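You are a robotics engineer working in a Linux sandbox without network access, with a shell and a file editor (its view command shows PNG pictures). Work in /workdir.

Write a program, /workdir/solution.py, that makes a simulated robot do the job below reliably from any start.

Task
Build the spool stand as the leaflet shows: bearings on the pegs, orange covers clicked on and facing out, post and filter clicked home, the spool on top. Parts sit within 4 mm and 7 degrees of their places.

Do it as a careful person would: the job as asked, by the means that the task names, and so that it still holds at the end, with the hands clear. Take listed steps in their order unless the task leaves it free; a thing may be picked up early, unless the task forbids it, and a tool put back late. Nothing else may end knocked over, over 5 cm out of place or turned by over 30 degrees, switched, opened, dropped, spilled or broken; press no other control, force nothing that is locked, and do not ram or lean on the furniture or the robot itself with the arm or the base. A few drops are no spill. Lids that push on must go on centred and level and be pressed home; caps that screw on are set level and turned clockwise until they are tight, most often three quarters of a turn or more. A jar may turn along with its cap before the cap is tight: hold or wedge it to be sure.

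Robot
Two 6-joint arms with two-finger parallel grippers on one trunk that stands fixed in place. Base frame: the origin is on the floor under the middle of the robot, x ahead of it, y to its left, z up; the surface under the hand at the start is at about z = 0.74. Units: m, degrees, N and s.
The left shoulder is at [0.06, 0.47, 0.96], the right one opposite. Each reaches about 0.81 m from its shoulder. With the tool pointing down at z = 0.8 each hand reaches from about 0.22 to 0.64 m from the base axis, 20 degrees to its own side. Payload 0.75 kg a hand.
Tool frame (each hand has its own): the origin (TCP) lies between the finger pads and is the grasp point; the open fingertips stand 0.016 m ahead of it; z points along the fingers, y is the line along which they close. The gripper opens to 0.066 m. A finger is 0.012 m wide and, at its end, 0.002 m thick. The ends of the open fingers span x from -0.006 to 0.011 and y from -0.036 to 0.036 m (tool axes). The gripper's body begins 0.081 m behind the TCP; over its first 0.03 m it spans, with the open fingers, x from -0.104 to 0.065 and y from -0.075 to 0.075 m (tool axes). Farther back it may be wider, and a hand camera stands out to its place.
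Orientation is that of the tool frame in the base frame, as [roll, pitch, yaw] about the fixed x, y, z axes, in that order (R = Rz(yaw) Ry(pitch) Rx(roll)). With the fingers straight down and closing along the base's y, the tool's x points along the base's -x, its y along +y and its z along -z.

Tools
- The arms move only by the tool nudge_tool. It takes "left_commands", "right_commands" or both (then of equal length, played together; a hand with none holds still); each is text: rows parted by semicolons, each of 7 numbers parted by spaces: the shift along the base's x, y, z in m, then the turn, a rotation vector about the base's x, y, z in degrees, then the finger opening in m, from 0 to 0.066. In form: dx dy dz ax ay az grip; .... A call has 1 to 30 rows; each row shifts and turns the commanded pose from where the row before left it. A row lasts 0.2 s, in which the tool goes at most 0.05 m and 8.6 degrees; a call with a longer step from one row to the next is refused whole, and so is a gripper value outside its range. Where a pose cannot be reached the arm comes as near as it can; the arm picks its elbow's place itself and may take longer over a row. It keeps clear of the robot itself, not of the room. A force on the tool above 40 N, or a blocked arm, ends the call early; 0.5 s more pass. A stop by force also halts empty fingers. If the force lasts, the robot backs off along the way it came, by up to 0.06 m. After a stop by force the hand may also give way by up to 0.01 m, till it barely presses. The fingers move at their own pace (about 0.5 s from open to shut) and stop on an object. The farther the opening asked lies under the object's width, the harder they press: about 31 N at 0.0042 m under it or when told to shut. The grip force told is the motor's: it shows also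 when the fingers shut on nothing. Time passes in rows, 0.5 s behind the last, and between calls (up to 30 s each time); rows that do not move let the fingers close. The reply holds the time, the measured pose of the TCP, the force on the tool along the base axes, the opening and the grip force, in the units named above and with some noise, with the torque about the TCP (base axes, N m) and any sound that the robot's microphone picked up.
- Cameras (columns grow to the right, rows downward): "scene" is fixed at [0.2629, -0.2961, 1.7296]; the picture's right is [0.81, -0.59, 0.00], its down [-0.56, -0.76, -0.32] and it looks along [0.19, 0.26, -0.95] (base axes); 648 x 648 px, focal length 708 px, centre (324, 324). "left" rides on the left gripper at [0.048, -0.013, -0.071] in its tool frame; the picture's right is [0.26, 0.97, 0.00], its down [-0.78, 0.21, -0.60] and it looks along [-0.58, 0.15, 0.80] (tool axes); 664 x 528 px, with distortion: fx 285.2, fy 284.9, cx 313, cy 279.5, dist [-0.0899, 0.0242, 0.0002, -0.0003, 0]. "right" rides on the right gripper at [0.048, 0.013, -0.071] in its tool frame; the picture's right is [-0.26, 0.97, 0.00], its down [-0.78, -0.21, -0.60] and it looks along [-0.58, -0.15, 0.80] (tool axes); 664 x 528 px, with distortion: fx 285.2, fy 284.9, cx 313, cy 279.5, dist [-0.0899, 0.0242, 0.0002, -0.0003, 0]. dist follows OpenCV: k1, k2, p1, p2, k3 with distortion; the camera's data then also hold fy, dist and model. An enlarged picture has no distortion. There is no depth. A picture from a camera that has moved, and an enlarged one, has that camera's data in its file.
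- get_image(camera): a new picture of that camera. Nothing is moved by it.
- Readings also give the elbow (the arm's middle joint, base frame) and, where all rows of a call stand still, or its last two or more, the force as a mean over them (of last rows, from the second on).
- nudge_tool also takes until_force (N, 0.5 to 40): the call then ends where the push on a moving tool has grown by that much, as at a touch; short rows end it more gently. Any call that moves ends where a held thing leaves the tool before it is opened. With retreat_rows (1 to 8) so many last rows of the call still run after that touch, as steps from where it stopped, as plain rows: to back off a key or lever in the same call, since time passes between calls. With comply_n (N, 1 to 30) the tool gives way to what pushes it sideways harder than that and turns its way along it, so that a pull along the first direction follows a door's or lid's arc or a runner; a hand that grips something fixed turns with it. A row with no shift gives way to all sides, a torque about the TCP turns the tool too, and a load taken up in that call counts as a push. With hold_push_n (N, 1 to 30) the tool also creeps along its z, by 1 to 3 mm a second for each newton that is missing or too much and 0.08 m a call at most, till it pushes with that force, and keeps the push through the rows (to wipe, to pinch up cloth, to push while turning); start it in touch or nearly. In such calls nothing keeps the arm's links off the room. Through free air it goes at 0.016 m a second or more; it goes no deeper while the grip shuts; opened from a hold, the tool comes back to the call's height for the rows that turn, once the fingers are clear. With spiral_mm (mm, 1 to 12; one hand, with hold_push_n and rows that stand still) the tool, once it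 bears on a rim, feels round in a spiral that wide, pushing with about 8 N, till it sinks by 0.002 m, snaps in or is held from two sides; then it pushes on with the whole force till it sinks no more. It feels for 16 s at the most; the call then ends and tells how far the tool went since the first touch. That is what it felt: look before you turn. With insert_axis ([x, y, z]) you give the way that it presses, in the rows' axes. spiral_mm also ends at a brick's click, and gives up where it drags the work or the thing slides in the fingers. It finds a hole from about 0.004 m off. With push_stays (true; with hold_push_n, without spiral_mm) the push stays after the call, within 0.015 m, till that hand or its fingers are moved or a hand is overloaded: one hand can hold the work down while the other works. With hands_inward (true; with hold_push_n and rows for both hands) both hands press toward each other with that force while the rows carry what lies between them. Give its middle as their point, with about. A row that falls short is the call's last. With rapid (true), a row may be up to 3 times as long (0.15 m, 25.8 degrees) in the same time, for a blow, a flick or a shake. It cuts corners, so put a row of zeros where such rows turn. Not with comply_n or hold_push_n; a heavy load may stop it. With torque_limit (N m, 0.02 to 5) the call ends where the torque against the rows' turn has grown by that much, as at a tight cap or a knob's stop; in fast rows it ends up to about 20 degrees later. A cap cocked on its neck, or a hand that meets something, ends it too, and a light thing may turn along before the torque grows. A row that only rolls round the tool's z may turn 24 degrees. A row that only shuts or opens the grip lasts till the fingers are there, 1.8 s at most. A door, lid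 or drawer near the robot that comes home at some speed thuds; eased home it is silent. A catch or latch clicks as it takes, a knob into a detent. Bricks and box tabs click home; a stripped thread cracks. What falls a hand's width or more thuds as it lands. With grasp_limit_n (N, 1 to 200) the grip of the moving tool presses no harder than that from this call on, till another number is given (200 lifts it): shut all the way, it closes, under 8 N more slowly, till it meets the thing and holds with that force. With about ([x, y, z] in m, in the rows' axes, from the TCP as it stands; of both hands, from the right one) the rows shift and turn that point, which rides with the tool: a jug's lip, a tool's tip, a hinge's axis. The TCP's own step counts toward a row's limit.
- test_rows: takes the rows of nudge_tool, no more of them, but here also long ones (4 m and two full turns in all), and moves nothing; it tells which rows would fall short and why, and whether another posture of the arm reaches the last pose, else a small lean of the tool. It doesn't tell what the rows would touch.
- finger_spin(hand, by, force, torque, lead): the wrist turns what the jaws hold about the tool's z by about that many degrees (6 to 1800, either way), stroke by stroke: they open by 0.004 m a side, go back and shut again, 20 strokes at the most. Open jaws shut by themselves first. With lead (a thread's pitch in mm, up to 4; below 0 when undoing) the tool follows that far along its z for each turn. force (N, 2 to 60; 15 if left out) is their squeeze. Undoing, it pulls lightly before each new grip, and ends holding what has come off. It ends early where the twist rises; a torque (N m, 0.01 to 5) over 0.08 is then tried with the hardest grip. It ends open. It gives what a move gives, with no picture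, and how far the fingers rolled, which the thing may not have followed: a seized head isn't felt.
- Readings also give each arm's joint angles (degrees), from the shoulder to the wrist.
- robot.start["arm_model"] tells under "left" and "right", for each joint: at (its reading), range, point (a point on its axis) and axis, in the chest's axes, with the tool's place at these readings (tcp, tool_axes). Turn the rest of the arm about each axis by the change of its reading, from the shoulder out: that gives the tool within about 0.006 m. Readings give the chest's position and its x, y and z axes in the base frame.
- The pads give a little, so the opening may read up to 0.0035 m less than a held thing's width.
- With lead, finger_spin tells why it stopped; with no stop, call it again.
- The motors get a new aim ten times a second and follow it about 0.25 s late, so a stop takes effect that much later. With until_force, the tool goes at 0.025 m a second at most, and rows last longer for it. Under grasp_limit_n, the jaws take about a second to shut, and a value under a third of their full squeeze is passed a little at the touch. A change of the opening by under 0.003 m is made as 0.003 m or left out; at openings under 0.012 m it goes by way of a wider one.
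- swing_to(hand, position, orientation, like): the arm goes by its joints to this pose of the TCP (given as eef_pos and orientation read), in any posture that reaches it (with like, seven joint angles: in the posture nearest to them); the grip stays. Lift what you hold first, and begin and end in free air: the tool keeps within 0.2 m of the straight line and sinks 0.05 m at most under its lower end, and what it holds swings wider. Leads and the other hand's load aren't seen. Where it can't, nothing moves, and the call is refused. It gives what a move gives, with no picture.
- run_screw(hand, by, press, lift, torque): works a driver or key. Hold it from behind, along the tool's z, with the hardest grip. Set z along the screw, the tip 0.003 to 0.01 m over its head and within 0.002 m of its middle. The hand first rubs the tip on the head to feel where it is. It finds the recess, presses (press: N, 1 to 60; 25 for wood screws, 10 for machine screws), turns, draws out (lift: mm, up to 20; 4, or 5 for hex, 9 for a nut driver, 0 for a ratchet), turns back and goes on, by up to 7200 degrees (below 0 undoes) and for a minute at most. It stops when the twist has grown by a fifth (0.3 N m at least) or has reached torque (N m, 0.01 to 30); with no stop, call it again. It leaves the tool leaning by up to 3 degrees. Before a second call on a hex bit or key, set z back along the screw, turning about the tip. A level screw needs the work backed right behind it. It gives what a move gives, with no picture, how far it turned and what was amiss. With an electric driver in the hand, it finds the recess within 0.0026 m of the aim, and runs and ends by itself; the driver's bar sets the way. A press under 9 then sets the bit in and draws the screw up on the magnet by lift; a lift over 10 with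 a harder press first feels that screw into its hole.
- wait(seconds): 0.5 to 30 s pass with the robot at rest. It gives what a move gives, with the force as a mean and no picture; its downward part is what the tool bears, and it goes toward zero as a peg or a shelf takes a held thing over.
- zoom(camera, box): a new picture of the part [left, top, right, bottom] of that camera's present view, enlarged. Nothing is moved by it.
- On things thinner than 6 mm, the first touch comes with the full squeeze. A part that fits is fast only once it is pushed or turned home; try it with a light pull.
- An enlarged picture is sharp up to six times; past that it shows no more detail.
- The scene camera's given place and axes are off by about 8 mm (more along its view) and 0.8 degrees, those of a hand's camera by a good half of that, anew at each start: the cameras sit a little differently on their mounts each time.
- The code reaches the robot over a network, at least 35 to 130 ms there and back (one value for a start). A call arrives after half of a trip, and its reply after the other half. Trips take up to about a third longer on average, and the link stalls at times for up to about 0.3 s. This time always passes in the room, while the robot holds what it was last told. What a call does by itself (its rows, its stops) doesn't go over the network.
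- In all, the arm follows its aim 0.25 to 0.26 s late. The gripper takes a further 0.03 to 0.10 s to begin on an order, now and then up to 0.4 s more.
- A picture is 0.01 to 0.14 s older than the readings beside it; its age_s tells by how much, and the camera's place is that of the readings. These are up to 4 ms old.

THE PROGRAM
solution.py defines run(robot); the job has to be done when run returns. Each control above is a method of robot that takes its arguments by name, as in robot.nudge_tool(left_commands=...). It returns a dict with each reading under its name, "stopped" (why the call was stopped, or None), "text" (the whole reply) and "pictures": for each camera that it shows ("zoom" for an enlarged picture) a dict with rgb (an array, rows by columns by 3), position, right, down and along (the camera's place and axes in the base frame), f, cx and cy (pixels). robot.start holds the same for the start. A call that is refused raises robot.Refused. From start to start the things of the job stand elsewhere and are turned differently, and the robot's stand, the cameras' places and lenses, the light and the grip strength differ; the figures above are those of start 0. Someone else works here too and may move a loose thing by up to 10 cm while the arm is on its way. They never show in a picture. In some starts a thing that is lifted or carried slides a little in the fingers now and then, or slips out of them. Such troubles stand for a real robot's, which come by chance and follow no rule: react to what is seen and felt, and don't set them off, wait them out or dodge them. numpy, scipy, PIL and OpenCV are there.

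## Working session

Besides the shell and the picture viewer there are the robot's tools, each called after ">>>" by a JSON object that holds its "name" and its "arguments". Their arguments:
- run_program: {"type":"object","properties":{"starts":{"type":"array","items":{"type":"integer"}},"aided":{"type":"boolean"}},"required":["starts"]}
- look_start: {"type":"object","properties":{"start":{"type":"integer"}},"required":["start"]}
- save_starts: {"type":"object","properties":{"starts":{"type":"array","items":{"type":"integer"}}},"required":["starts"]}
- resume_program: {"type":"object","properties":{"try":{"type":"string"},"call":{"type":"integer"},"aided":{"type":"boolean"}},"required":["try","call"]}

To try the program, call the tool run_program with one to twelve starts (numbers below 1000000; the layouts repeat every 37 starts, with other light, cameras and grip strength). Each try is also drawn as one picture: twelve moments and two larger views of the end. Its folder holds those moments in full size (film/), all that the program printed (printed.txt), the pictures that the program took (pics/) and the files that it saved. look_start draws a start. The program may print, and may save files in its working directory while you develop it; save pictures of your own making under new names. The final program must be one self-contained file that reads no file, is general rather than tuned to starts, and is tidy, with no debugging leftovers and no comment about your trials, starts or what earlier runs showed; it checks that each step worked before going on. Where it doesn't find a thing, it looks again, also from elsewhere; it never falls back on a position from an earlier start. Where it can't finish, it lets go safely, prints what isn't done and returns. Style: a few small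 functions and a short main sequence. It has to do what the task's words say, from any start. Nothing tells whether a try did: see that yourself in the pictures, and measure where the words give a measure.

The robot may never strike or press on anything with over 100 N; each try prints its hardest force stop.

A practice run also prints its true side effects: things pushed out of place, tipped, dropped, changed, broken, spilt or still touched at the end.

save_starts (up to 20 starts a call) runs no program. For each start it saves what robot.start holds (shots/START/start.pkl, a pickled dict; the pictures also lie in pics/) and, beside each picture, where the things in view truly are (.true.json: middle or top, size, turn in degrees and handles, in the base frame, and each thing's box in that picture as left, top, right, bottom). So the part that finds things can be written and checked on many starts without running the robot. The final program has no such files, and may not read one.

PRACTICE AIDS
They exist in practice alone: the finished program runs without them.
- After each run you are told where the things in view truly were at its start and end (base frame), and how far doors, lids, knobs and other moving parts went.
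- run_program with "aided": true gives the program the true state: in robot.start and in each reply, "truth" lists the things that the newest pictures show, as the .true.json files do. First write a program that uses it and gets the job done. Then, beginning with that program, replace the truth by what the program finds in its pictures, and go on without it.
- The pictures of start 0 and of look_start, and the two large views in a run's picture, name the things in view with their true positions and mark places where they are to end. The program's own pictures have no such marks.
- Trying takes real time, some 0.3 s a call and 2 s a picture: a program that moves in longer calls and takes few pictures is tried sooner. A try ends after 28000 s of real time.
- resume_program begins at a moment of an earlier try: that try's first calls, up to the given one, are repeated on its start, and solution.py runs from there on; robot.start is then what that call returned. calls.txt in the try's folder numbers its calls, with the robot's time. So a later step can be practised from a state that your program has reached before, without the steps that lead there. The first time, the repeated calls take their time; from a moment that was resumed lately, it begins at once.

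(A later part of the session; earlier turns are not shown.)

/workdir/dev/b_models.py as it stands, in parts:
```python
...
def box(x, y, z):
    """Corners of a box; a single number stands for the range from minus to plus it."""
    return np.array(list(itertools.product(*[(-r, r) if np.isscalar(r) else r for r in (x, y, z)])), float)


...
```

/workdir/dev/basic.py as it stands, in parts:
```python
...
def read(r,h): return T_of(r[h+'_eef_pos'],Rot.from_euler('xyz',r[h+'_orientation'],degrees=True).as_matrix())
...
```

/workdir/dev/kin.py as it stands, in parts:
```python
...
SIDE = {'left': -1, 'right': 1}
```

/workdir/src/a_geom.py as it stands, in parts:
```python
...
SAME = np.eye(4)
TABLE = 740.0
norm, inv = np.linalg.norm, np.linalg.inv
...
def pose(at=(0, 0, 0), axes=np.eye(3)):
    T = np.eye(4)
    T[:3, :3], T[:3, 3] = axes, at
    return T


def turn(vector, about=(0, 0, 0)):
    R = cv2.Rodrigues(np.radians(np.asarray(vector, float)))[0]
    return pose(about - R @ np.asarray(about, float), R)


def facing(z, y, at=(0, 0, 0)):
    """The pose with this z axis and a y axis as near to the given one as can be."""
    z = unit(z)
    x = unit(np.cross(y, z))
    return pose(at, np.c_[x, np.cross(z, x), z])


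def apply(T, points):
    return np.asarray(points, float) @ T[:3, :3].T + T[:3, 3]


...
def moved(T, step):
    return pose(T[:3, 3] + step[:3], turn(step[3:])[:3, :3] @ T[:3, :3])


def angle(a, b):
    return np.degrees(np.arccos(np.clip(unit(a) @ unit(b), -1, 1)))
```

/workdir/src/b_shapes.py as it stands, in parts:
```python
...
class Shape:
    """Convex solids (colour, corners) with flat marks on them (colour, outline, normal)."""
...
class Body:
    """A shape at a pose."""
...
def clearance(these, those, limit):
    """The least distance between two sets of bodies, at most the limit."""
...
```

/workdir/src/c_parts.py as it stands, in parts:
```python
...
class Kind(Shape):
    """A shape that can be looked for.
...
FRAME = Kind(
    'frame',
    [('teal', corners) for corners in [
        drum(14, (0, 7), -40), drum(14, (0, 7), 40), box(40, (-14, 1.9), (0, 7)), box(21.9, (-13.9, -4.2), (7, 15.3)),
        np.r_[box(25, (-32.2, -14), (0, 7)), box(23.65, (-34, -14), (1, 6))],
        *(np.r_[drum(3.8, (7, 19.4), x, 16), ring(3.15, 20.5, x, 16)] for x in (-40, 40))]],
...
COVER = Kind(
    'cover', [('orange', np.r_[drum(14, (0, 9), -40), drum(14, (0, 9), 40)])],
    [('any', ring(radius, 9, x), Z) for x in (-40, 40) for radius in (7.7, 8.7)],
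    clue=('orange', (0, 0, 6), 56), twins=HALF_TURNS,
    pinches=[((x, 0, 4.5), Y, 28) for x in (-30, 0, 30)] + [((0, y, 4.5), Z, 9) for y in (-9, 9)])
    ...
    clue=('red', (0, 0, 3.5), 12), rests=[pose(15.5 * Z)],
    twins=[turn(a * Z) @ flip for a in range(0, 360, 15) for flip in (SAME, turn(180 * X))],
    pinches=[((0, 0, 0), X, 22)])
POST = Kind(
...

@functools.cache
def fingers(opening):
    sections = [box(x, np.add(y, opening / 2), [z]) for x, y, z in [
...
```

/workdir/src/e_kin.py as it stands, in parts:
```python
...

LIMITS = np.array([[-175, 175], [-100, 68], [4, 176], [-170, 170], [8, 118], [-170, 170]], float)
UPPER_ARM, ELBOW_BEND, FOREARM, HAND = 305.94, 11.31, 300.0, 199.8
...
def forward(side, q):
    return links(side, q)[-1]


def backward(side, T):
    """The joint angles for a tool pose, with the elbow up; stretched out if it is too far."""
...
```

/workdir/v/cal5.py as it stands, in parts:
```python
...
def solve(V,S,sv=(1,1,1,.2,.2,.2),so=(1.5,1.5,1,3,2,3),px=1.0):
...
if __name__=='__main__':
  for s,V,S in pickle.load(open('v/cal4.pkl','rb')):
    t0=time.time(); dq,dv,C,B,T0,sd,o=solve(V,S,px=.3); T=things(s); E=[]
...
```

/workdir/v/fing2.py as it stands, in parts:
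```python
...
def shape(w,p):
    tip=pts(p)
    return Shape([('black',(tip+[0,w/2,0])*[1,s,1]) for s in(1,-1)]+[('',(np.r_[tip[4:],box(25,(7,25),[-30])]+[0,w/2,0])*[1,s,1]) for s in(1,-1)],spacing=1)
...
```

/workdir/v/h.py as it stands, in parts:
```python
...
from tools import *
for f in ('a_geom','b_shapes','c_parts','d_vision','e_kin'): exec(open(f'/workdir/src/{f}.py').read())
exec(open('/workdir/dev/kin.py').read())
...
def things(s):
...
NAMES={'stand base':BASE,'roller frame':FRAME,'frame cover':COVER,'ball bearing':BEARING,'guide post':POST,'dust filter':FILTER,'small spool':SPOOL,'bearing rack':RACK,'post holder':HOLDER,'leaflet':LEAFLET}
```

```bash
cd /workdir && cat > v/cal8.py <<'EOF'
from cal5 import *
import multiprocessing as mp
DATA=pickle.load(open('v/cal4.pkl','rb'))
KN=['base','rack','frame','cover','spool']
def f(a):
    s,V,S=a; T=things(s); sv=(1,1,1,.2,.2,.2); so=(1.5,1.5,1,3,2,3); px=.2
    dq,dv,C,B,T0,sd,o=solve(V,S,px=px)
    tr=[min([1e3*np.array(t['centre']) for t in T if NAMES.get(t['name']) is k],key=lambda c:norm(c-apply(b,k.middle))) for (k,_),b in zip(T0,B)]
    def un(x):
        dq=x[:12].reshape(2,6); dv=x[12:12+6*len(V)].reshape(-1,6); p=x[12+6*len(V):].reshape(-1,3)
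        C=[moved(forward(SIDE[h],q+dq[int(h=='right')])@M,d) for (h,q,M,f,c),d in zip(V,dv)]
        B=[pose([a[0],a[1],0])@turn(a[2]*Z)@k.rests[0] for (k,_),a in zip(T0,p)]
        return dq,dv,C,B
    def res(x):
        e=x[-21:]; fs=e[:2]; cc=e[2:6].reshape(2,2); kk=e[6:].reshape(5,3)
        dq,dv,C,B=un(x[:-21]); r=[e/np.r_[30,30,2,2,2,2,np.tile([30,3,1],5)],(dq/so).ravel(),(dv/sv).ravel()]+[(apply(b,k.middle)-c)[:2]/.4 for (k,_),b,c in zip(T0,B,tr)]
        for a in S:
            sc,dz,bias=kk[KN.index(a['kind'])]; h,_,_,f,c=V[a['view']]; h=int(h=='right')
            L=apply(inv(C[a['view']])@pose(dz*Z)@B[a['thing']],a['P']*(1+sc/1e3))
            r.append((((f*(1+fs[h]/1e3)*L[:,:2]/L[:,2:]+c+cc[h]-a['px'])*a['n']).sum(1)+bias)*a['w']/px*(10/len(L))**.5)
        return np.concatenate(r)
    o=least_squares(res,np.r_[o.x,np.zeros(21)],x_scale='jac',max_nfev=30)
    dq,dv,_,_=un(o.x[:-21])
    return o.x[-21:],dq.ravel(),np.sqrt((dv**2).mean(0))
with mp.Pool(2) as p: R=p.map(f,DATA)
for r in R: print(r[0].round(1))
print(np.mean([r[0] for r in R],0)); print(np.array([r[1] for r in R]).round(1)); print(np.mean([r[2] for r in R],0))
EOF
export OMP_NUM_THREADS=1 OPENBLAS_NUM_THREADS=1; time python3 v/cal8.py
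```

```text
[ -8.    5.2   1.4   1.7  -1.5   1.5   3.2   1.6  -0.2  16.6   0.2  -0.8  -4.1   2.2  -0.1 -29.6   4.    0.1  -1.    2.1  -0.1]
[-1.7 -3.9 -0.  -0.7  0.1 -1.3 -1.7  0.  -0.1 -2.   1.7 -0.5 -3.   0.6 -0.1 -5.   0.4  0.1 -0.   0.  -0. ]
[ -2.   -8.9   6.1  -3.7   1.6   0.8   2.8   0.9  -0.  -30.2 -11.1   0.4  -3.2   2.4  -0.1 -13.6   1.2   0.2  -6.6   1.3   0.1]
[  0.5   0.   -0.5  -1.1   0.6   2.   -0.    0.3  -0.2  -6.4   2.3  -0.7  -3.8  -0.3  -0.2  -9.2  -0.3  -0.1 -16.6   1.    0.2]
[  8.5   9.1   1.2   1.9   0.3   0.1   1.3  -0.7  -0.2  -2.2  -0.8  -0.3   1.1  -0.8  -0.1 -14.    2.8  -0.1   0.   -0.    0. ]
[ 4.2  1.9  0.8 -0.  -0.2  0.6 -7.4  0.5 -0.1 -0.8  0.5 -0.4  1.5 -0.8 -0.  -4.1 -0.1  0.1 -3.2  0.3  0. ]
[ -4.1   7.2  -0.1  -0.3  -0.7   1.6  -4.5  -0.8  -0.2 -41.6  -2.4   0.6  -3.5  -0.7  -0.2 -10.6   0.    0.1  -6.1  -0.5   0. ]
[-14.2  -8.7   0.   -1.2   0.7   2.6 -16.4   3.   -0.1  -5.    2.8  -0.6  -5.    1.3  -0.3 -14.2   0.6   0.1 -16.8   2.3  -0.2]
[ -2.8   3.7  -1.2   0.    0.7   2.4  -3.   -1.5  -0.1   2.6   1.6  -0.7  -7.9   1.3  -0.2 -13.7   1.4   0.1  -8.1  -1.6   0.3]
[-6.  -4.  -0.  -1.4  0.7 -0.4 -6.8 -0.8  0.  -3.6  1.2 -0.4 -5.4  0.2 -0.1 -7.3  0.5  0.1 -4.6 -0.2 -0. ]
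[-2.   3.2 -0.6  0.5  1.2  1.9 -1.8  0.3 -0.2  0.4  1.6 -0.7 -3.7  0.1 -0.2 -1.5 -0.4 -0.1 -5.9  0.3  0.1]
[  6.1   2.8   0.1   0.6  -0.3  -0.3  -1.1   0.3  -0.1  -1.7   1.7  -0.7  -1.7  -0.9  -0.1   0.   -0.2   0.1 -16.3   0.2   0.2]
[ -1.79   0.64   0.6   -0.31   0.27   0.96  -2.96   0.26  -0.12  -6.17  -0.05  -0.4   -3.23   0.38  -0.13 -10.23   0.84   0.07  -7.11   0.43   0.05]
[[ 1.1 -0.3  0.6 -3.9 -0.3 -4.3 -0.5  0.7 -1.6 -0.3  3.3 -1.4]
 [ 0.7 -0.6  0.9 -0.7 -2.4 -2.5  0.5 -0.2  0.6 -1.1 -1.6 -1.7]
 [ 0.6  0.7 -0.2 -1.8  1.3 -0.2  0.1 -0.9  1.   0.9 -1.8 -1.6]
 [-2.2 -0.9  1.2  6.  -0.7  0.4  0.7  0.1 -0.2 -2.3  0.1  1.6]
 [-0.6  1.  -1.  -0.6  3.7 -2.5 -0.5 -1.   1.   2.5 -1.  -1.9]
 [ 0.9  0.5 -0.5 -3.1  1.1 -2.4  0.5  0.  -0.3 -1.3  0.2 -4.2]
 [-0.5 -0.7  0.5  2.7 -1.3  3.6  0.2 -0.2 -0.3 -0.8  1.8 -1.6]
 [-1.  -1.1  1.8  3.1 -3.1 -1.7 -0.4 -0.4  0.6 -0.6 -0.4  2.7]
 [-0.2 -0.2 -0.2  1.3 -0.1  1.7 -1.8 -0.9  0.7  4.2 -0.1  2.2]
 [-0.2  0.1  0.   0.9 -0.9 -0.9  0.5  0.6 -0.5 -1.4 -0.1  0.5]
 [-0.1 -0.1  0.   0.2 -0.   3.7 -1.4 -0.2 -0.3  3.2  1.2 -1.3]
 [-0.3 -0.1 -0.2 -0.   1.1 -2.5  0.5 -0.9  1.   0.6 -2.2  2.6]]
[0.5  0.65 0.58 0.12 0.09 0.09]
real	0m27.458s
user	0m51.423s
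sys	0m0.428s
```

```bash
cd /workdir && ls runs/011_start2/pics; head -20 runs/011_start2/calls.txt | cut -c1-200; cat start0/pics/000_left.json; echo; cat runs/011_start2/pics/*zoom*.json | head -c 700; echo; cat runs/009_start11/log.txt | tail -40 | cut -c1-220; python3 -c "
import pickle; s=pickle.load(open('shots/0/start.pkl','rb')); print(s.keys()); print({k:(v if k!='rgb' else v.shape) for k,v in s['pictures']['left'].items()})"
```

```text
000_left.json
000_left.png
000_right.json
000_right.png
000_scene.json
000_scene.png
002_zoom.json
002_zoom.png
004_zoom.json
004_zoom.png
007_zoom.json
007_zoom.png
009_zoom.json
009_zoom.png
013_zoom.json
013_zoom.png
015_zoom.json
015_zoom.png
017_zoom.json
017_zoom.png
021_zoom.json
021_zoom.png
023_zoom.json
023_zoom.png
026_zoom.json
026_zoom.png
028_zoom.json
028_zoom.png
032_zoom.json
032_zoom.png
034_zoom.json
034_zoom.png
036_zoom.json
036_zoom.png
1 1.4 s nudge_tool
2 1.6 s zoom
3 3.6 s nudge_tool
4 3.7 s zoom
5 6.6 s nudge_tool
6 6.7 s zoom
7 9.0 s nudge_tool
8 9.1 s zoom
9 11.6 s nudge_tool
10 13.0 s nudge_tool
11 13.1 s zoom
12 14.8 s nudge_tool
13 14.9 s zoom
14 16.6 s nudge_tool
15 16.7 s zoom
16 19.0 s nudge_tool
17 20.8 s nudge_tool
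18 20.9 s zoom
19 23.0 s nudge_tool
20 23.1 s zoom
{"position": [0.2696, 0.1412, 1.1258], "right": [-0.2545, 0.967, 0.014], "down": [0.781, 0.197, 0.5927], "along": [0.5703, 0.1618, -0.8053], "f": 285.2, "cx": 313.0, "cy": 279.5, "fy": 284.9, "dist": [-0.0899, 0.0242, 0.0002, -0.0003, 0], "model": "radial", "age_s": 0.062}
{"position": [0.28, 0.1136, 1.0853], "right": [-0.2588, 0.966, -0.0018], "down": [0.7502, 0.2022, 0.6295], "along": [0.6084, 0.1615, -0.777], "f": 261.3, "cx": 311.7, "cy": 276.5, "age_s": 0.029}{"position": [0.3247, 0.1184, 1.0512], "right": [-0.2228, 0.9682, -0.1137], "down": [0.3882, 0.1951, 0.9007], "along": [0.8942, 0.1565, -0.4194], "f": 261.3, "cx": 311.7, "cy": 276.5, "age_s": 0.018}{"position": [0.3213, 0.3876, 1.0586], "right": [-0.2143, 0.9674, -0.1344], "down": [0.3854, 0.2103, 0.8984], "along": [0.8975, 0.1406, -0.418], "f": 261.3, "cx": 311.7, "cy": 276.5, "age_s": 0.04}{"position": [0.2761, 0.3877, 1.0908], "right": [-0.2587, 0.9656, -0.0243], "down": [0.7418, 0.2148, 0.6353],
1 [15.3 43.6 81.3 -0.  55.1 37.3]
-1 [  15.8   42.7   83.2   -0.    54.1 -142.2]
t2 left [531.1 341.9 863.8] [-7.3  3.  -0.7  0.1  0.5  0.2] F [-13.8, 3.5, 1.7] w 0.06 0.1
t7 left [538.4 337.9 784.8] [ 0.  -1.1  0.3  0.2  0.  -0.1] F [-12.4, 3.9, 2.2] w 0.06 0.1
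t10 left [542.7 337.4 772. ] [ 4.3 -1.5  7.5 -0.3 -1.2  0. ] F [-2.8, 0.0, 29.1] w 0.0601 1.1
t12 left [543.4 338.9 772. ]  F [-8.3, 1.4, 27.8] w 0.0428 33.2
t14 left [530.7 341.2 853.6] [ -7.7   2.2 -30.9   0.5   3.1  -0.8] F [0.0, -0.4, -7.3] w 0.0428 32.8
H [41.6 28.  91.4 53.9 40.9 95.5]
t21 left [400.1  27.5 906.3] [ 0.1  1.3 -2.1  0.2  0.2 -0.2] F [5.9, -5.9, -6.2] w 0.0428 33.0
K [44.  32.  84.6 51.  40.9 10.8]
t25 right [404.3 -53.9 963.5] [ 0.7 -0.6 -0.5  0.4 -0.1 -0.1] F [-2.2, -1.6, 2.8] w 0.036 0.0
t29 right [404.1 -14.7 924.6] [ 0.5 -0.3 -0.6 -0.   0.2  0.2] F [-9.1, -9.4, 0.6] w 0.036 0.0
t31 right [403.5   3.6 907.5] [-0.1  0.4  0.  -0.1 -0.2  0.2] F [-7.9, -9.7, 1.3] w 0.036 0.0
t33 right [406.4   2.8 907. ]  F [-3.8, -5.2, 2.8] w 0.0143 33.0
t35 left [403.1  28.9 908.8]  F [8.5, -5.9, -4.5] w 0.0596 0.0
t37 left [401.   79.8 970.7] [ 1.  -3.   5.7 -0.9 -0.4 -0.1] F [9.7, -8.4, -3.6] w 0.0598 0.1
   T {'name': 'roller frame', 'centre': [0.402, 0.019, 0.893], 'yaw': -179.0, 'tilt': 45, 'foot_top_z': [0.869, 0.918]}
   T {'name': 'roller frame', 'centre': [0.552, 0.086, 0.75], 'yaw': 94.0, 'tilt': 0, 'foot_top_z': [0.74, 0.76]}
dict_keys(['stopped', 'text', 't', 'left_eef_pos', 'left_orientation', 'left_ft_force', 'left_moment', 'left_width', 'left_gripper_force', 'left_joint angles', 'left_elbow', 'right_eef_pos', 'right_orientation', 'right_ft_force', 'right_moment', 'right_width', 'right_gripper_force', 'right_joint angles', 'right_elbow', 'chest position', 'chest axes', 'pictures', 'arm_model'])
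{'position': array([0.2696, 0.1412, 1.1258]), 'right': array([-0.2545,  0.967 ,  0.014 ]), 'down': array([0.781 , 0.197 , 0.5927]), 'along': array([ 0.5703,  0.1618, -0.8053]), 'f': 285.2, 'cx': 313.0, 'cy': 279.5, 'fy': 284.9, 'dist': array([-0.0899,  0.0242,  0.0002, -0.0003,  0.    ]), 'model': 'radial', 'age_s': 0.062, 'rgb': (528, 664, 3)}
```

```bash
cd /workdir && cat dev/t1.py dev/t2.py; cat > v/lay3.py <<'EOF'
from h import *
for s in range(20):
    T=things(s); o=[]
    for t in T:
        if t['name'] in('stand base','small spool','leaflet') or t['name'] not in NAMES and t['name']!='spool chock': o.append('%s(%d,%d,%d)'%(t['name'],*(1e3*np.array(t['centre'][:2])),t['yaw']))
    print(s,' '.join(sorted(o)),'ymax',max(t['centre'][1] for t in T if t['name'] in NAMES and t['name']!='leaflet'))
EOF
python3 v/lay3.py
```

```text
def run(robot):
    L,R=A(robot,'left'),A(robot,'right')
    F=pose([536,338,740])@turn([0,0,112])@pose([0,10,0])
    for sg in (1,-1):
        G=facing(-Z,sg*X,[0,-9,8.5+16])@pose([-3.6,0,0]); log(sg,ik(-1,F@G))
    G=facing(-Z,X,[0,-9,8.5+16])@pose([-3.6,0,0])
    if ik(-1,F@G) is None or abs(ik(-1,F@G)[5])>90: G=facing(-Z,-X,[0,-9,8.5+16])@pose([-3.6,0,0])
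    L.g=60; L.go(back(F@G,100)); line(L,back(F@G,20)); line(L,F@G); L.grip(0)
    robot.get_image(camera='left')
    line(L,back(F@G,120),0); robot.get_image(camera='left')
    H=facing([0,1,1],[0,-1,1],[400,0,900])
    log('H',ik(-1,H@G)); L.go(H@G,3)
    K=min((facing(-Y,sg*Z,[0,-13+16,7.6])@pose([-3.6,0,0]) for sg in(1,-1)),key=lambda K:abs((ik(1,H@K) if ik(1,H@K) is not None else np.full(6,999))[5]))
    log('K',ik(1,H@K)); R.g=36; R.go(back(H@K,80),2); robot.get_image(camera='right')
    zoomat(robot,H[:3,3],150)
    line(R,back(H@K,25)); robot.get_image(camera='right'); line(R,H@K); robot.get_image(camera='right'); robot.get_image(camera='left')
    zoomat(robot,H[:3,3],100)
    R.grip(0); L.grip(60); line(L,back(H@G,80),0)
    robot.get_image(camera='right'); robot.get_image(camera='left'); showtruth(robot,['roller frame'])
    pickle.dump((G,K,H,R.cmd,L.cmd,R.b,L.b),open('st.pkl','wb'))
def run(robot):
    R=A(robot,'right'); rng=np.random.default_rng(0); rec=[]
    for at in ([480,-220,830],[350,-250,830]):
        T=facing(-Z,Y,at); R.go(T); q0=ik(1,T)
        for i in range(70):
            a=ik(1,R.cmd); tgt=q0+rng.uniform(-1,1,6)*[1,2,1.5,1.5,1.5,1.5] if i%3!=2 else a+rng.uniform(-1,1,6)*.05
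            before=R.q; R.send([tgt],split=(1,4)[i//35],rest=0)
            rec.append((i//35,a,tgt,before,R.q,joints(R.last,'right'),R.last['right_ft_force']))
    pickle.dump(rec,open('rec.pkl','wb'))
0 leaflet(763,-87,-89) red tape gun(414,549,10) small spool(506,-360,8) stand base(531,-173,-180) ymax 0.328
1 leaflet(731,-120,-91) red tape gun(414,549,10) small spool(434,-360,17) stand base(529,-160,177) ymax 0.319Traceback (most recent call last):
  File "/workdir/v/lay3.py", line 5, in <module>
    if t['name'] in('stand base','small spool','leaflet') or t['name'] not in NAMES and t['name']!='spool chock': o.append('%s(%d,%d,%d)'%(t['name'],*(1e3*np.array(t['centre'][:2])),t['yaw']))
                                                                                                                                                                                      ~^^^^^^^
KeyError: 'yaw'
```

```bash
cd /workdir && sed -i "s/t\['yaw'\]/t.get('yaw',0)/" v/lay3.py && python3 v/lay3.py; cat > v/k.py <<'EOF'
import pickle,numpy as np
np.set_printoptions(suppress=True,precision=2,linewidth=200)
rec=pickle.load(open('runs/010_start3/rec.pkl','rb'))
for r in rec[36:62]: print('aim',r[2]-r[1],'aim-q',r[2]-r[4],'dq',r[4]-r[3])
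EOF
python3 v/k.py
```

```text
0 leaflet(763,-87,-89) red tape gun(414,549,10) small spool(506,-360,8) stand base(531,-173,-180) ymax 0.328
1 leaflet(731,-120,-91) red tape gun(414,549,10) small spool(434,-360,17) stand base(529,-160,177) ymax 0.319
2 brown carton right bottom flap(338,655,0) brown carton right wall(420,655,0) red tape gun(464,449,10) small spool(575,-397,-18) stand base(514,-238,97) ymax 0.246
3 brown carton right bottom flap(338,605,0) brown carton right wall(420,605,0) red tape gun(464,399,10) small spool(492,-521,27) stand base(433,-296,-88) ymax 0.157
4 brown carton right bottom flap(288,655,0) brown carton right wall(370,655,0) leaflet(773,-185,-93) red tape gun(414,449,10) small spool(386,-484,-36) stand base(475,-204,148) ymax 0.243
5 leaflet(758,-115,-107) red tape gun(414,549,10) small spool(460,-284,-10) stand base(446,-138,-82) ymax 0.332
6 red tape gun(414,399,10) small spool(513,-479,19) stand base(507,-273,17) ymax 0.152
7 brown carton right bottom flap(288,605,0) brown carton right wall(370,605,0) leaflet(760,-262,-72) red tape gun(414,399,10) small spool(431,-471,-6) stand base(349,-263,8) ymax 0.135
8 small spool(368,-418,16) stand base(494,-167,33) ymax 0.192
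9 brown carton right wall(370,705,0) leaflet(734,-224,-92) red tape gun(414,499,10) small spool(515,-355,1) stand base(473,-193,-121) ymax 0.277
10 red tape gun(464,399,10) small spool(383,-521,16) stand base(543,-252,23) ymax 0.19
11 leaflet(759,-110,-108) red tape gun(414,549,10) small spool(470,-326,-1) stand base(383,-115,89) ymax 0.338
12 red tape gun(414,449,10) small spool(439,-404,10) stand base(485,-214,138) ymax 0.167
13 leaflet(776,-178,-87) red tape gun(414,549,10) small spool(440,-345,-9) stand base(419,-113,3) ymax 0.356
14 red tape gun(464,499,10) small spool(537,-421,11) stand base(558,-166,-1) ymax 0.248
15 red tape gun(464,499,10) small spool(454,-432,25) stand base(527,-205,94) ymax 0.264
16 brown carton right bottom flap(338,605,0) brown carton right wall(420,605,0) leaflet(772,-302,-82) red tape gun(464,399,10) small spool(549,-522,-5) stand base(485,-295,85) ymax 0.16
17 leaflet(758,-211,-73) small spool(459,-482,28) stand base(481,-293,166) ymax 0.104
18 red tape gun(464,449,10) small spool(599,-422,-18) stand base(418,-229,90) ymax 0.17
19 leaflet(698,-120,-91) red tape gun(414,549,10) small spool(436,-328,-4) stand base(495,-168,179) ymax 0.28
aim [ 0.62 -0.51 -0.11  2.06  1.29 -1.84] aim-q [ 0.09 -0.91 -0.72  0.3   0.67 -0.4 ] dq [ 0.49  0.    0.09  1.73  0.96 -1.26]
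aim [-1.6  -1.61 -0.13 -0.4  -1.26  0.11] aim-q [-0.22 -1.17 -0.88  0.02  0.23 -0.09] dq [-1.28 -1.35  0.03 -0.11 -0.82 -0.2 ]
aim [ 0.02 -0.02  0.02 -0.    0.    0.03] aim-q [-0.21 -1.18 -0.86  0.01  0.23 -0.06] dq [0. 0. 0. 0. 0. 0.]
aim [ 0.02  2.05 -2.04  0.53 -0.02  2.45] aim-q [-0.02  0.74 -1.58  0.1   0.56  0.25] dq [-0.16  0.13 -1.31  0.44 -0.35  2.14]
aim [ 0.18  1.54  1.81 -0.98  0.97 -1.16] aim-q [ 0.18  0.9  -0.87 -0.25  0.86  0.15] dq [-0.02  1.38  1.1  -0.63  0.68 -1.06]
aim [ 0.02  0.04 -0.04  0.03 -0.01 -0.02] aim-q [ 0.15  0.88 -1.   -0.18  0.84  0.07] dq [ 0.05  0.05  0.09 -0.04 -0.    0.06]
aim [ 1.61 -0.77 -0.9  -0.21  0.2  -1.53] aim-q [ 0.1   0.03 -1.85 -0.03  0.7  -0.19] dq [ 1.66  0.08 -0.05 -0.36  0.34 -1.27]
aim [-0.57  0.03  0.94 -0.3  -0.24  0.42] aim-q [-0.02  0.07 -0.94 -0.11  0.61  0.27] dq [-0.45 -0.01  0.03 -0.22 -0.15 -0.05]
aim [-0.01 -0.01  0.   -0.04 -0.01 -0.05] aim-q [-0.06  0.1  -1.03 -0.09  0.76  0.18] dq [ 0.02 -0.03  0.1  -0.05 -0.16  0.05]
aim [ 0.09  0.26 -1.98  1.18  0.08  2.32] aim-q [ 0.07  0.36 -1.48  0.1   0.57  0.27] dq [-0.04 -0.   -1.54  0.98  0.27  2.22]
aim [ 0.2  -1.71  2.52  0.81 -0.95 -0.69] aim-q [ 0.08 -0.95 -0.65  0.34  0.51 -0.41] dq [ 0.18 -0.4   1.69  0.57 -0.89 -0.  ]
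aim [ 0.04 -0.    0.04  0.02 -0.02  0.03] aim-q [ 0.13 -0.94 -0.66  0.36  0.52 -0.38] dq [-0.   -0.01  0.05  0.   -0.03 -0.  ]
aim [-0.59 -1.32 -1.8  -2.72 -0.06 -1.  ] aim-q [-0.06 -0.95 -1.55 -0.31  0.55 -0.28] dq [-0.4  -1.31 -0.91 -2.05 -0.09 -1.1 ]
aim [-0.29  1.97 -0.81  2.58  0.62  1.19] aim-q [-0.15  0.78 -1.43  0.2   0.56  0.18] dq [-0.21  0.24 -0.92  2.07  0.62  0.72]
aim [ 0.04  0.01 -0.05  0.02  0.01  0.03] aim-q [-0.11  0.74 -1.41  0.22  0.55  0.22] dq [-0.    0.05 -0.07 -0.    0.02 -0.  ]
aim [ 0.18  0.9   2.67 -1.77 -1.55 -1.33] aim-q [ 0.06  0.91 -0.83 -0.07  0.67 -0.31] dq [ 0.01  0.72  2.09 -1.48 -1.67 -0.8 ]
aim [ 0.44 -1.5  -1.23 -0.67  1.67 -0.33] aim-q [ 0.29 -0.61 -1.41 -0.28  0.57  0.14] dq [ 0.22  0.02 -0.65 -0.45  1.77 -0.79]
aim [-0.03  0.04  0.01 -0.    0.04 -0.04] aim-q [ 0.28 -0.54 -1.26 -0.28  0.44  0.22] dq [-0.02 -0.03 -0.14 -0.    0.17 -0.12]
aim [-0.08 -0.48 -1.24  1.64 -1.13  0.19] aim-q [ 0.08 -1.   -1.57  0.41  0.32 -0.27] dq [ 0.11 -0.02 -0.94  0.95 -1.02  0.68]
aim [ 0.5  -0.51  1.01 -1.95 -0.6   1.66] aim-q [ 0.18 -1.09 -0.49 -0.17  0.25  0.04] dq [ 0.4  -0.43 -0.07 -1.37 -0.52  1.36]
aim [ 0.03  0.01 -0.03  0.01 -0.05  0.02] aim-q [ 0.15 -1.11 -0.49 -0.13  0.06 -0.01] dq [ 0.05  0.03 -0.03 -0.04  0.14  0.07]
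aim [-0.48  1.78  0.33  0.14  0.3  -0.95] aim-q [-0.25  0.49 -0.74  0.11  0.49 -0.44] dq [-0.08  0.18  0.58 -0.09 -0.13 -0.53]
aim [-0.65  1.38  0.94  0.23  1.03  0.37] aim-q [-0.13  0.77 -0.85 -0.    0.83  0.09] dq [-0.76  1.1   1.05  0.35  0.69 -0.16]
aim [-0.04 -0.02  0.02  0.04 -0.02 -0.03] aim-q [-0.18  0.72 -0.88  0.07  0.76 -0.06] dq [ 0.01  0.04  0.05 -0.03  0.05  0.12]
aim [ 0.89 -1.61 -1.36  0.27 -1.54 -2.01] aim-q [ 0.18 -0.83 -1.76  0.04  0.51 -0.19] dq [ 0.53 -0.06 -0.49  0.31 -1.29 -1.88]
aim [-0.48 -1.58  1.5  -0.45  1.14  1.13] aim-q [-0.04 -0.78 -1.02 -0.1   1.07  0.16] dq [-0.27 -1.63  0.76 -0.31  0.58  0.78]
```

```bash
cd /workdir && cat > v/k.py <<'EOF'
from h import *
rec=pickle.load(open('runs/005_start0/rec.pkl','rb'))
print(type(rec),len(rec))
for r in rec[:40]:
    ps=[x for x in r if isinstance(x,dict)]
    for p in ps:
        for q in ([p] if 'rgb' in p else [v for v in p.values() if isinstance(v,dict) and 'rgb' in v]): print(r[0],q['along'],q['f'],q['cx'],q['cy'],q['rgb'].shape)
EOF
python3 v/k.py | head -12; grep -h "zoom" dev/basic.py runs/005_start0/solution.py | head
```

```text
<class 'list'> 17
base [ 0.43  0.09 -0.9 ] 280.3 313.5 302.0 (524, 664, 3)
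base [ 0.33 -0.5  -0.8 ] 280.3 313.5 302.0 (524, 664, 3)
base [ 0.13  0.43 -0.89] 280.3 313.5 302.0 (524, 664, 3)
base [ 0.67  0.22 -0.71] 280.3 313.5 302.0 (524, 664, 3)
filter [ 0.28 -0.14 -0.95] 790.7 340.6 522.2 (524, 664, 3)
filter [ 0.36  0.62 -0.7 ] 790.7 340.6 522.2 (524, 664, 3)
filter [ 0.35 -0.64 -0.68] 790.7 340.6 522.2 (524, 664, 3)
post [ 0.68  0.23 -0.7 ] 535.9 337.8 464.5 (524, 664, 3)
post [ 0.    0.78 -0.63] 535.9 337.8 464.5 (524, 664, 3)
frame [ 0.27  0.15 -0.95] 442.7 328.1 474.1 (524, 664, 3)
frame [ 0.12 -0.7  -0.71] 442.7 328.1 474.1 (524, 664, 3)
        r=s.r.zoom(camera=cam,box=box) if box else s.r.get_image(camera=cam)
        s.last=r; s.log.append((name,cam,r)); p=r['pictures']['zoom' if box else cam]
        r=s.r.zoom(camera=cam,box=box) if box else s.r.get_image(camera=cam)
        s.last=r; s.log.append((name,cam,r)); p=r['pictures']['zoom' if box else cam]
        r=robot.zoom(camera=h,box=box); rec.append((name,h,before,r['pictures']['zoom'],r['truth']))
```

```bash
cd /workdir && python3 - <<'EOF'
import re
s=open('src/e_kin.py').read()
s=s.replace("[-100, 68], [4, 176], [-170, 170], [8, 118], [-170, 170]","[-100, 66], [27, 172], [-165, 165], [10, 118], [-165, 165]")
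s+='''

def strain(side, T):
    """A cost that grows as a tool pose takes the joints to their limits."""
    q = backward(side, T)
    slack = np.minimum(q - LIMITS[:, 0], LIMITS[:, 1] - q)
    return np.exp(-slack / 12).sum() + (q[3] / 150) ** 2 + (q[5] / 300) ** 2 if slack.min() > 0 else np.inf
'''
open('src/e_kin.py','w').write(s)
s=open('src/c_parts.py').read()
s=s.replace('''@functools.cache
def fingers''','''STAND = Body(Shape([('', box((-100, 190), 500, (700, 845)))], spacing=10), SAME)
NEIGHBOUR = Shape([('', box((200, 900), (0, 400), (700, 805)))], spacing=10)
WRIST = Shape([('', box((120, 330), 38, 38))], spacing=6)
PALM = Shape([('', corners) for corners in [
    box((-25, 35), 80, (-109, -67)), box((35, 70), 31, (-105, -65)), box((-117, -57), 32, (-140, -87)),
    box((-57, -20), 20, (-135, -76)), box(43, 40, (-240, -104))]], spacing=4)


@functools.cache
def fingers''')
s=s.replace("pinches=[((0, 0, 0), X, 22)]","pinches=[((0, 0, z), X, 22) for z in (0, 3)]")
s=s.replace("for a in range(0, 360, 15) for flip","for a in range(0, 360, 30) for flip")
open('src/c_parts.py','w').write(s)
EOF
cat > src/g_plan.py <<'EOF'


# ---------------------------------------------------------------- planning

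def hand(T, opening):
    return [Body(fingers(round(opening)), T), Body(PALM, T)]


def backed(T, distance):
    return T @ pose(-distance * Z)


def room(bodies, obstacles, limit):
    """How far bodies stay from the table and the obstacles, at most the limit."""
    lowest = min(apply(body.pose, body.shape.corners)[:, 2].min() for body in bodies)
    return clearance(bodies, obstacles, min(limit, lowest - TABLE))


def crowding(free):
    return 6 * np.exp(-free / 1.5) if free > 1.0 else np.inf


def cheapest(options, extra_cost, count):
    """The best few (cost, option); the extra cost is only worked out where it can matter."""
    best = []
    for cost, option in sorted(options, key=lambda o: o[0]):
        if cost >= (best[-1][0] if len(best) == count else np.inf):
            break
        cost += extra_cost(option)
        if cost < np.inf:
            best = sorted([*best, (cost, option)], key=lambda o: o[0])[:count]
    return best


class Grasp:
    """A pose of the tool in a part's axes, with the width of the part there."""

    def __init__(self, tool, width, cost=0.0):
        self.tool, self.width, self.cost = tool, width, cost


@functools.cache
def grasps(kind):
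    """All ways for the fingers to hold a part without touching it elsewhere."""
    found = []
    for (point, axis, width), sign, swing, depth in itertools.product(kind.pinches, (1, -1), range(0, 360, 15), (3, 6, 10)):
        tool = pose(point) @ turn(swing * axis) @ facing(np.roll(axis, 1), sign * axis) @ pose([-3.6, 0, depth - 16])
        if clearance(hand(tool, width + 8), [Body(kind, SAME)], 4) > 3.3:
            found += [Grasp(twin @ tool, width, 0.1 + 1 / depth) for twin in kind.twins]
    return list({(grasp.tool + 0.0123).round(1).tobytes(): grasp for grasp in found}.values())


def access(side, T, opening, obstacles):
    """The cost of bringing a hand to a pose along its fingers."""
    free = min(room(hand(backed(T, distance), opening), obstacles, 6) for distance in (0, 10, 30))
    return crowding(free) + 0.3 * strain(side, backed(T, 50))


def leaning(T):
    return (angle(T[:3, 2], -Z) / 45) ** 2


def picks(side, part, obstacles):
    """Ways to pick a part up as (cost, (grasp, tool pose, opening)). Closing may turn a flat part."""
    options = []
    for grasp, twist in itertools.product(grasps(part.shape), (0, -15, 15, -30, 30) if part.shape in (FRAME, COVER) else [0]):
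        T = part.pose @ grasp.tool
        T = turn(twist * Z, T[:3, 3]) @ T
        if T[2, 2] < -0.45 and abs(T[2, 1]) < 0.3:
            options.append((grasp.cost + leaning(T) + strain(side, T) + abs(twist) / 5,
                            (grasp, T, 66 if twist else min(66, grasp.width + 12))))
    return cheapest(options, lambda o: access(side, o[1], o[2], obstacles) + crowding(
        clearance(hand(o[1], o[2]), [part], 6)), 25)


def placing(side, grasp, seat, obstacles):
    """The cost of the room and reach that it takes to put a part into its seat with this grasp."""
    start = seat.goal(seat.depth + 8) @ grasp.tool
    return (access(side, seat.goal() @ grasp.tool, grasp.width + 6, obstacles) + 0.3 * strain(side, start)
            + crowding(room(hand(start, grasp.width), obstacles, 6)))


def placings(side, seat, obstacles):
    options = [(grasp.cost + leaning(T) + strain(side, T), grasp)
               for grasp in grasps(seat.kind) if (T := seat.goal() @ grasp.tool)[2, 2] < -0.45]
    return cheapest(options, lambda grasp: placing(side, grasp, seat, obstacles), 12)


def spread(first, second):
    """A rough cost of two grasps on one part: the hands should come from well apart."""
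    between = angle(first.tool[:3, 2], second.tool[:3, 2])
    return ((between - 130) / 50) ** 2 if between > 80 else np.inf


def sharing(first, second):
    """The cost of the room between two hands on one part."""
    a, b = hand(first.tool, first.width + 12), hand(second.tool, second.width + 12)
    return crowding(clearance(a, b, 9) - 2)


def meeting(side, first, second, obstacles):
    """The cost and the part's pose for a hand-over from the arm on this side."""
    a, b = first.tool[:3, 2], second.tool[:3, 2]
    own = facing(a + b + 1e-3 * first.tool[:3, 0], side * (a - b), (first.tool[:3, 3] + second.tool[:3, 3]) / 2)
    options = []
    for at, pitch, yaw in itertools.product([(400, 30, 890), (360, 0, 940), (400, 0, 1000)], range(-60, 61, 30), (-25, 0, 25)):
        P = pose(at) @ turn(yaw * Z) @ turn(pitch * Y) @ facing(-Z, Y) @ inv(own)
        options.append((strain(side, P @ first.tool) + strain(-side, P @ second.tool) + (pitch / 90) ** 2 + (at[2] - 890) / 100, P))
    best = cheapest(options, lambda P: crowding(room(hand(P @ first.tool, 66) + hand(P @ second.tool, 66), obstacles, 30) - 20), 1)
    return best[0] if best else (np.inf, None)


class Route:
    """Finds the fewest and easiest hand-overs that bring a part into a grasp that suits its seat."""

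    def __init__(self, seat, obstacles):
        self.seat, self.obstacles = seat, obstacles
        self.last = {side: placings(side, seat, obstacles) for side in (1, -1)}

    def onward(self, side, grasp, hand_overs):
        """The cost of the rest of the way, and the other hand's grasp if it has to take over."""
        if hand_overs == 0:
            T = self.seat.goal() @ grasp.tool
            if T[2, 2] > -0.45 or strain(side, T) == np.inf:
                return np.inf, None
            return leaning(T) + strain(side, T) + placing(side, grasp, self.seat, self.obstacles), None
        if hand_overs == 1:
            options = [(cost + spread(grasp, other), other) for cost, other in self.last[-side]]
        else:
            options = [(other.cost + spread(grasp, other) + cost + spread(other, last), other)
                       for other in grasps(self.seat.kind) for cost, last in self.last[side][:1]]
        best = cheapest(options, lambda other: self.passing(side, grasp, other, hand_overs), 1)
        return best[0] if best else (np.inf, None)
EOF
```

```text
(no output)
```

```bash
cd /workdir && python3 - <<'EOF'
s=open('src/g_plan.py').read()
s=s[:s.index('def cheapest')]+'''def cheapest(options, extra_cost, count):
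    """The best few of (cost, option), with an extra cost that is only worked out where it can matter."""
    best = []
    for cost, option in sorted(options, key=lambda o: o[0])[:600]:
        if cost >= (best[-1][0] if len(best) == count else np.inf):
            break
        cost += extra_cost(option)
        if cost < np.inf:
            best = sorted([*best, (cost, option)], key=lambda o: o[0])[:count]
    return best


class Grasp:
    """A pose of the tool in a part's axes and the part's width there; closing may twist the part."""

    def __init__(self, tool, width, twist=0):
        self.tool, self.width, self.twist = tool, width, twist
        self.opening = 66 if twist else min(66, width + 12)

    def on(self, part):
        T = part.pose @ self.tool
        return turn(self.twist * Z, T[:3, 3]) @ T

    def twin(self, twin):
        return Grasp(twin @ self.tool, self.width)


@functools.cache
def grasps(kind):
    """All (cost, grasp) in which the hand touches a part with its fingertips alone."""
    found = {}
    for (point, axis, width), sign, swing, depth in itertools.product(kind.pinches, (1, -1), range(0, 360, 15), (3, 6, 10)):
        tool = pose(point) @ turn(swing * axis) @ facing(np.roll(axis, 1), sign * axis) @ pose([-3.6, 0, depth - 16])
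        if clearance(hand(tool, width + 8), [Body(kind, SAME)], 4) > 3.3:
            for twin in kind.twins:
                found[(twin @ tool + 0.0123).round(1).clip(-999).__add__(0).tobytes()] = 1 / depth, Grasp(twin @ tool, width)
    return list(found.values())


def posture(side, T):
    """A cost of a tool pose near the table, least with the fingers straight down and the joints at ease."""
    return (angle(T[:3, 2], -Z) / 45) ** 2 + strain(side, T) if T[2, 2] < -0.45 else np.inf


def access(side, T, opening, obstacles):
    """The cost of bringing a hand to a pose along its fingers."""
    free = min(room(hand(backed(T, distance), opening), obstacles, 6) for distance in (0, 10, 30))
    return crowding(free) + 0.3 * strain(side, backed(T, 50))


def picks(side, part, obstacles):
    """The best (cost, grasp) to pick a part up."""
    options = [(cost + posture(side, grasp.on(part)) + abs(twist) / 5, grasp)
               for cost, plain in grasps(part.shape) if abs((part.pose @ plain.tool)[2, 1]) < 0.3
               for twist in ((0, -15, 15, -30, 30) if part.shape in (FRAME, COVER) else [0])
               for grasp in [Grasp(plain.tool, plain.width, twist)]]
    return cheapest(options, lambda grasp: access(side, grasp.on(part), grasp.opening, obstacles) + crowding(
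        clearance(hand(grasp.on(part), grasp.opening), [part], 6)), 20)


def placings(side, holds, seat, obstacles, count):
    """The best of the (cost, grasp) to put a part into its seat."""
    def extra_cost(grasp):
        start = seat.goal(seat.depth + 8) @ grasp.tool
        return (access(side, seat.goal() @ grasp.tool, grasp.width + 6, obstacles) + 0.3 * strain(side, start)
                + crowding(room(hand(start, grasp.width), obstacles, 6)))
    return cheapest([(cost + posture(side, seat.goal() @ grasp.tool), grasp) for cost, grasp in holds], extra_cost, count)


def spread(first, second):
    """A rough cost of two grasps on one part: the hands should come from well apart."""
    between = np.degrees(np.arccos(0.99999 * first.tool[:3, 2] @ second.tool[:3, 2]))
    return ((between - 130) / 60) ** 2 if between > 80 else np.inf


def meeting(side, first, second, obstacles):
    """The cost and the part's pose for a hand-over from the arm on this side."""
    sharing = crowding(clearance(hand(first.tool, first.opening), hand(second.tool, second.opening), 9) - 2)
    if sharing == np.inf:
        return np.inf, None
    a, b = first.tool[:3, 2], second.tool[:3, 2]
    own = facing(a + b + 0.01 * first.tool[:3, 0], side * (a - b), (first.tool[:3, 3] + second.tool[:3, 3]) / 2)
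    options = []
    for at, pitch, yaw in itertools.product([(400, 30, 890), (380, 0, 960)], range(-60, 61, 30), (-25, 0, 25)):
        P = pose(at) @ turn(yaw * Z) @ turn(pitch * Y) @ facing(-Z, Y) @ inv(own)
        options.append((strain(side, P @ first.tool) + strain(-side, P @ second.tool) + (pitch / 90) ** 2 + (at[2] - 890) / 100, P))
    best = cheapest(options, lambda P: crowding(room(hand(P @ first.tool, 66) + hand(P @ second.tool, 66), obstacles, 30) - 20), 1)
    return (sharing + best[0][0] / 3, best[0][1]) if best else (np.inf, None)


def hand_overs(side, holds, takes, kind, obstacles, count):
    """The best (cost, (giver's grasp, taker's grasp)) from two lists of (cost, grasp)."""
    takes = [(cost, grasp.twin(twin)) for cost, grasp in takes for twin in kind.twins]
    options = [(a + b + HAND_OVER + spread(first, second), (first, second)) for a, first in holds for b, second in takes]
    return cheapest(options, lambda pair: meeting(side, *pair, obstacles)[0], count)


HAND_OVER = 2.0


def route(holds, seat, obstacles):
    """From lists of (cost, grasp) for each side: the side and grasp that lead to a seat most easily.

    The third value is the grasp with which the other hand has to take over, or None.
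    """
    kind, found = seat.kind, []
    last = {side: placings(side, grasps(kind), seat, obstacles, 8) for side in (1, -1)}
    for side, own in holds.items():
        for cost, grasp in own:
            found += [(total, (side, grasp, None)) for total, _ in
                      placings(side, [(cost, grasp.twin(twin)) for twin in kind.twins], seat, obstacles, 1)]
        found += [(total, (side, *pair)) for total, pair in hand_overs(side, own, last[-side], kind, obstacles, 1)]
    for side, own in holds.items():
        if own and last[side] and min([total for total, _ in found], default=np.inf) > own[0][0] + last[side][0][0] + 2 * HAND_OVER + 1:
            usable = [(cost + 2 * spread(own[0][1], grasp), grasp) for cost, grasp in grasps(kind)]
            between = [(cost, pair[0]) for cost, pair in hand_overs(-side, usable, last[side][:3], kind, obstacles, 15)]
            found += [(total, (side, *pair)) for total, pair in hand_overs(side, own, between, kind, obstacles, 1)]
    return min(found, key=lambda o: o[0], default=(np.inf, None))


class Seat:
    """Where a kind of part belongs on another; it goes in against that one's z axis, by the depth."""

    def __init__(self, kind, on, at, depth):
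        self.kind, self.on, self.at, self.depth = kind, on, at, depth
        self.part = None

    def goal(self, out=0.0):
        return self.on.part.pose @ pose(out * Z) @ self.at


def leaflet_steps(base):
    frames = [Seat(FRAME, base, facing(s * X, Z, (9.75 * s, 0, 48)), 19) for s in (1, -1)]
    rollers = [Seat(kind, frame, pose(at), depth) for frame in frames for kind, at, depth in
               [(BEARING, (-40, 0, 11.25), 12.75), (BEARING, (40, 0, 11.25), 12.75), (COVER, (0, 0, 15.45), 5)]]
    post = Seat(POST, base, pose((0, -96.3, 15.4)), 14)
    return [*frames, *rollers, post, Seat(FILTER, post, pose(58 * Z), 10.5), Seat(SPOOL, base, facing(X, Z, (0, 0, 118.4)), 12)]
'''
s=s.replace("(twin @ tool + 0.0123).round(1).clip(-999).__add__(0).tobytes()","tuple((twin @ tool + 0.0123).round(1).flat)")
open('src/g_plan.py','w').write(s)
EOF
sed -i "s#'e_kin'): #'e_kin','g_plan'): #; /dev\/kin.py/d" v/h.py
cat >> v/h.py <<'EOF'
SIDE={'left':-1,'right':1}
def ik(s,T): return backward(s,T)
fk=forward
def reading(r, h): return pose(1000 * np.array(r[h + '_eef_pos']), Rotation.from_euler('xyz', r[h + '_orientation'], degrees=True).as_matrix())
def layout(s):
    out=[]
    for t in things(s):
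        k=NAMES.get(t['name'],CHOCK if t['name']=='spool chock' else None)
        if k is None: continue
        T=turn((t['yaw']+(90 if k is CHOCK else 0))*Z)@k.rests[0]; c=1e3*np.array(t['centre'])
        if k is POST: T[2,3]+=5.5
        T[:2,3]=c[:2]-apply(T,k.middle)[:2]
        if k is HOLDER: k=Kind('holder',[('grey', box(25, 25, (0, 5))), ('grey', box(14, 11, (5, 19)))])
        if not any(b.shape.name==k.name and norm(b.pose[:3,3]-T[:3,3])<5 for b in out): out.append(Body(k,T))
    return out
EOF
cat > v/plan.py <<'EOF'
from h import *
import multiprocessing as mp
def desc(T): return 'tilt%d'%angle(T[:3,2],-Z)
def one(s):
    B=layout(s); base=Seat(BASE,None,SAME,0); base.part=[b for b in B if b.shape is BASE][0]; loose=[b for b in B if b is not base.part]; out=[]
    for seat in leaflet_steps(base):
        t0=time.time(); c=[b for b in loose if b.shape is seat.kind]
        if not c: seat.part=Body(seat.kind,seat.goal()); B.append(seat.part); continue
        part=c[0]; loose.remove(part); obs=[b for b in B if b is not part]+[STAND]
        cost,r=route({sd:picks(sd,part,obs) for sd in (1,-1)},seat,obs); o='%s %.1f '%(seat.kind.name[:3],cost)
        if r:
            sd,g,n=r; o+='%s%s%s'%('LR'[sd>0],desc(g.on(part)),' tw%d'%g.twist if g.twist else '')
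            for i in range(4):
                if n is None: break
                o+='>%d>'%angle(g.tool[:3,2],n.tool[:3,2]); c2,r=route({-sd:[(0,n)]},seat,obs)
                if r is None: o+='DEAD'; break
                sd,g,n=r; o+='LR'[sd>0]
            if r: o+=desc(seat.goal()@placings(sd,[(0,g.twin(t)) for t in seat.kind.twins],seat,obs,1)[0][1].tool) if n is None else 'LOOP'
        out.append(o+' %.0fs'%(time.time()-t0)); seat.part=part; part.pose=seat.goal()
    print(s,' | '.join(out),flush=True)
for k in (FRAME,COVER,BEARING,POST,FILTER,SPOOL):
    t0=time.time(); print(k.name,len(grasps(k)),'%.1fs'%(time.time()-t0))
with mp.Pool(2) as p: p.map(one,map(int,sys.argv[1:]),1)
EOF
export OMP_NUM_THREADS=1 OPENBLAS_NUM_THREADS=1; time timeout 550 python3 v/plan.py 0 2
```

```text
frame 158 0.3s
cover 672 0.3s
bearing 2544 0.1s
post 288 0.1s
filter 434 0.3s
spool 76 0.1s
0 fra inf  0s | fra inf  0s | bea 6.5 Ltilt0>104>Rtilt15 4s | bea 6.6 Ltilt0>104>Rtilt15 5s | cov 7.1 Ltilt0>90>Rtilt15 2s | bea 7.4 Ltilt0>90>Rtilt0 5s | bea inf  2s | cov inf  1s | pos 1.9 Rtilt15tilt15 0s | fil 8.2 Rtilt15>100>L>133>Rtilt15 7s | spo 1.2 Rtilt15tilt15 0s
2 fra inf  0s | fra inf  0s | bea 6.7 Ltilt0>104>Rtilt15 4s | bea 6.2 Ltilt15>104>Rtilt15 5s | cov 9.3 Rtilt0>119>L>90>Rtilt0 5s | bea 6.4 Ltilt15>104>Rtilt15 5s | bea inf  3s | cov 7.1 Ltilt0>90>Rtilt0 2s | pos 1.6 Rtilt15tilt15 0s | fil inf  2s | spo 1.0 Rtilt0tilt0 0s
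real	0m29.906s
user	0m56.145s
sys	0m0.128s
```

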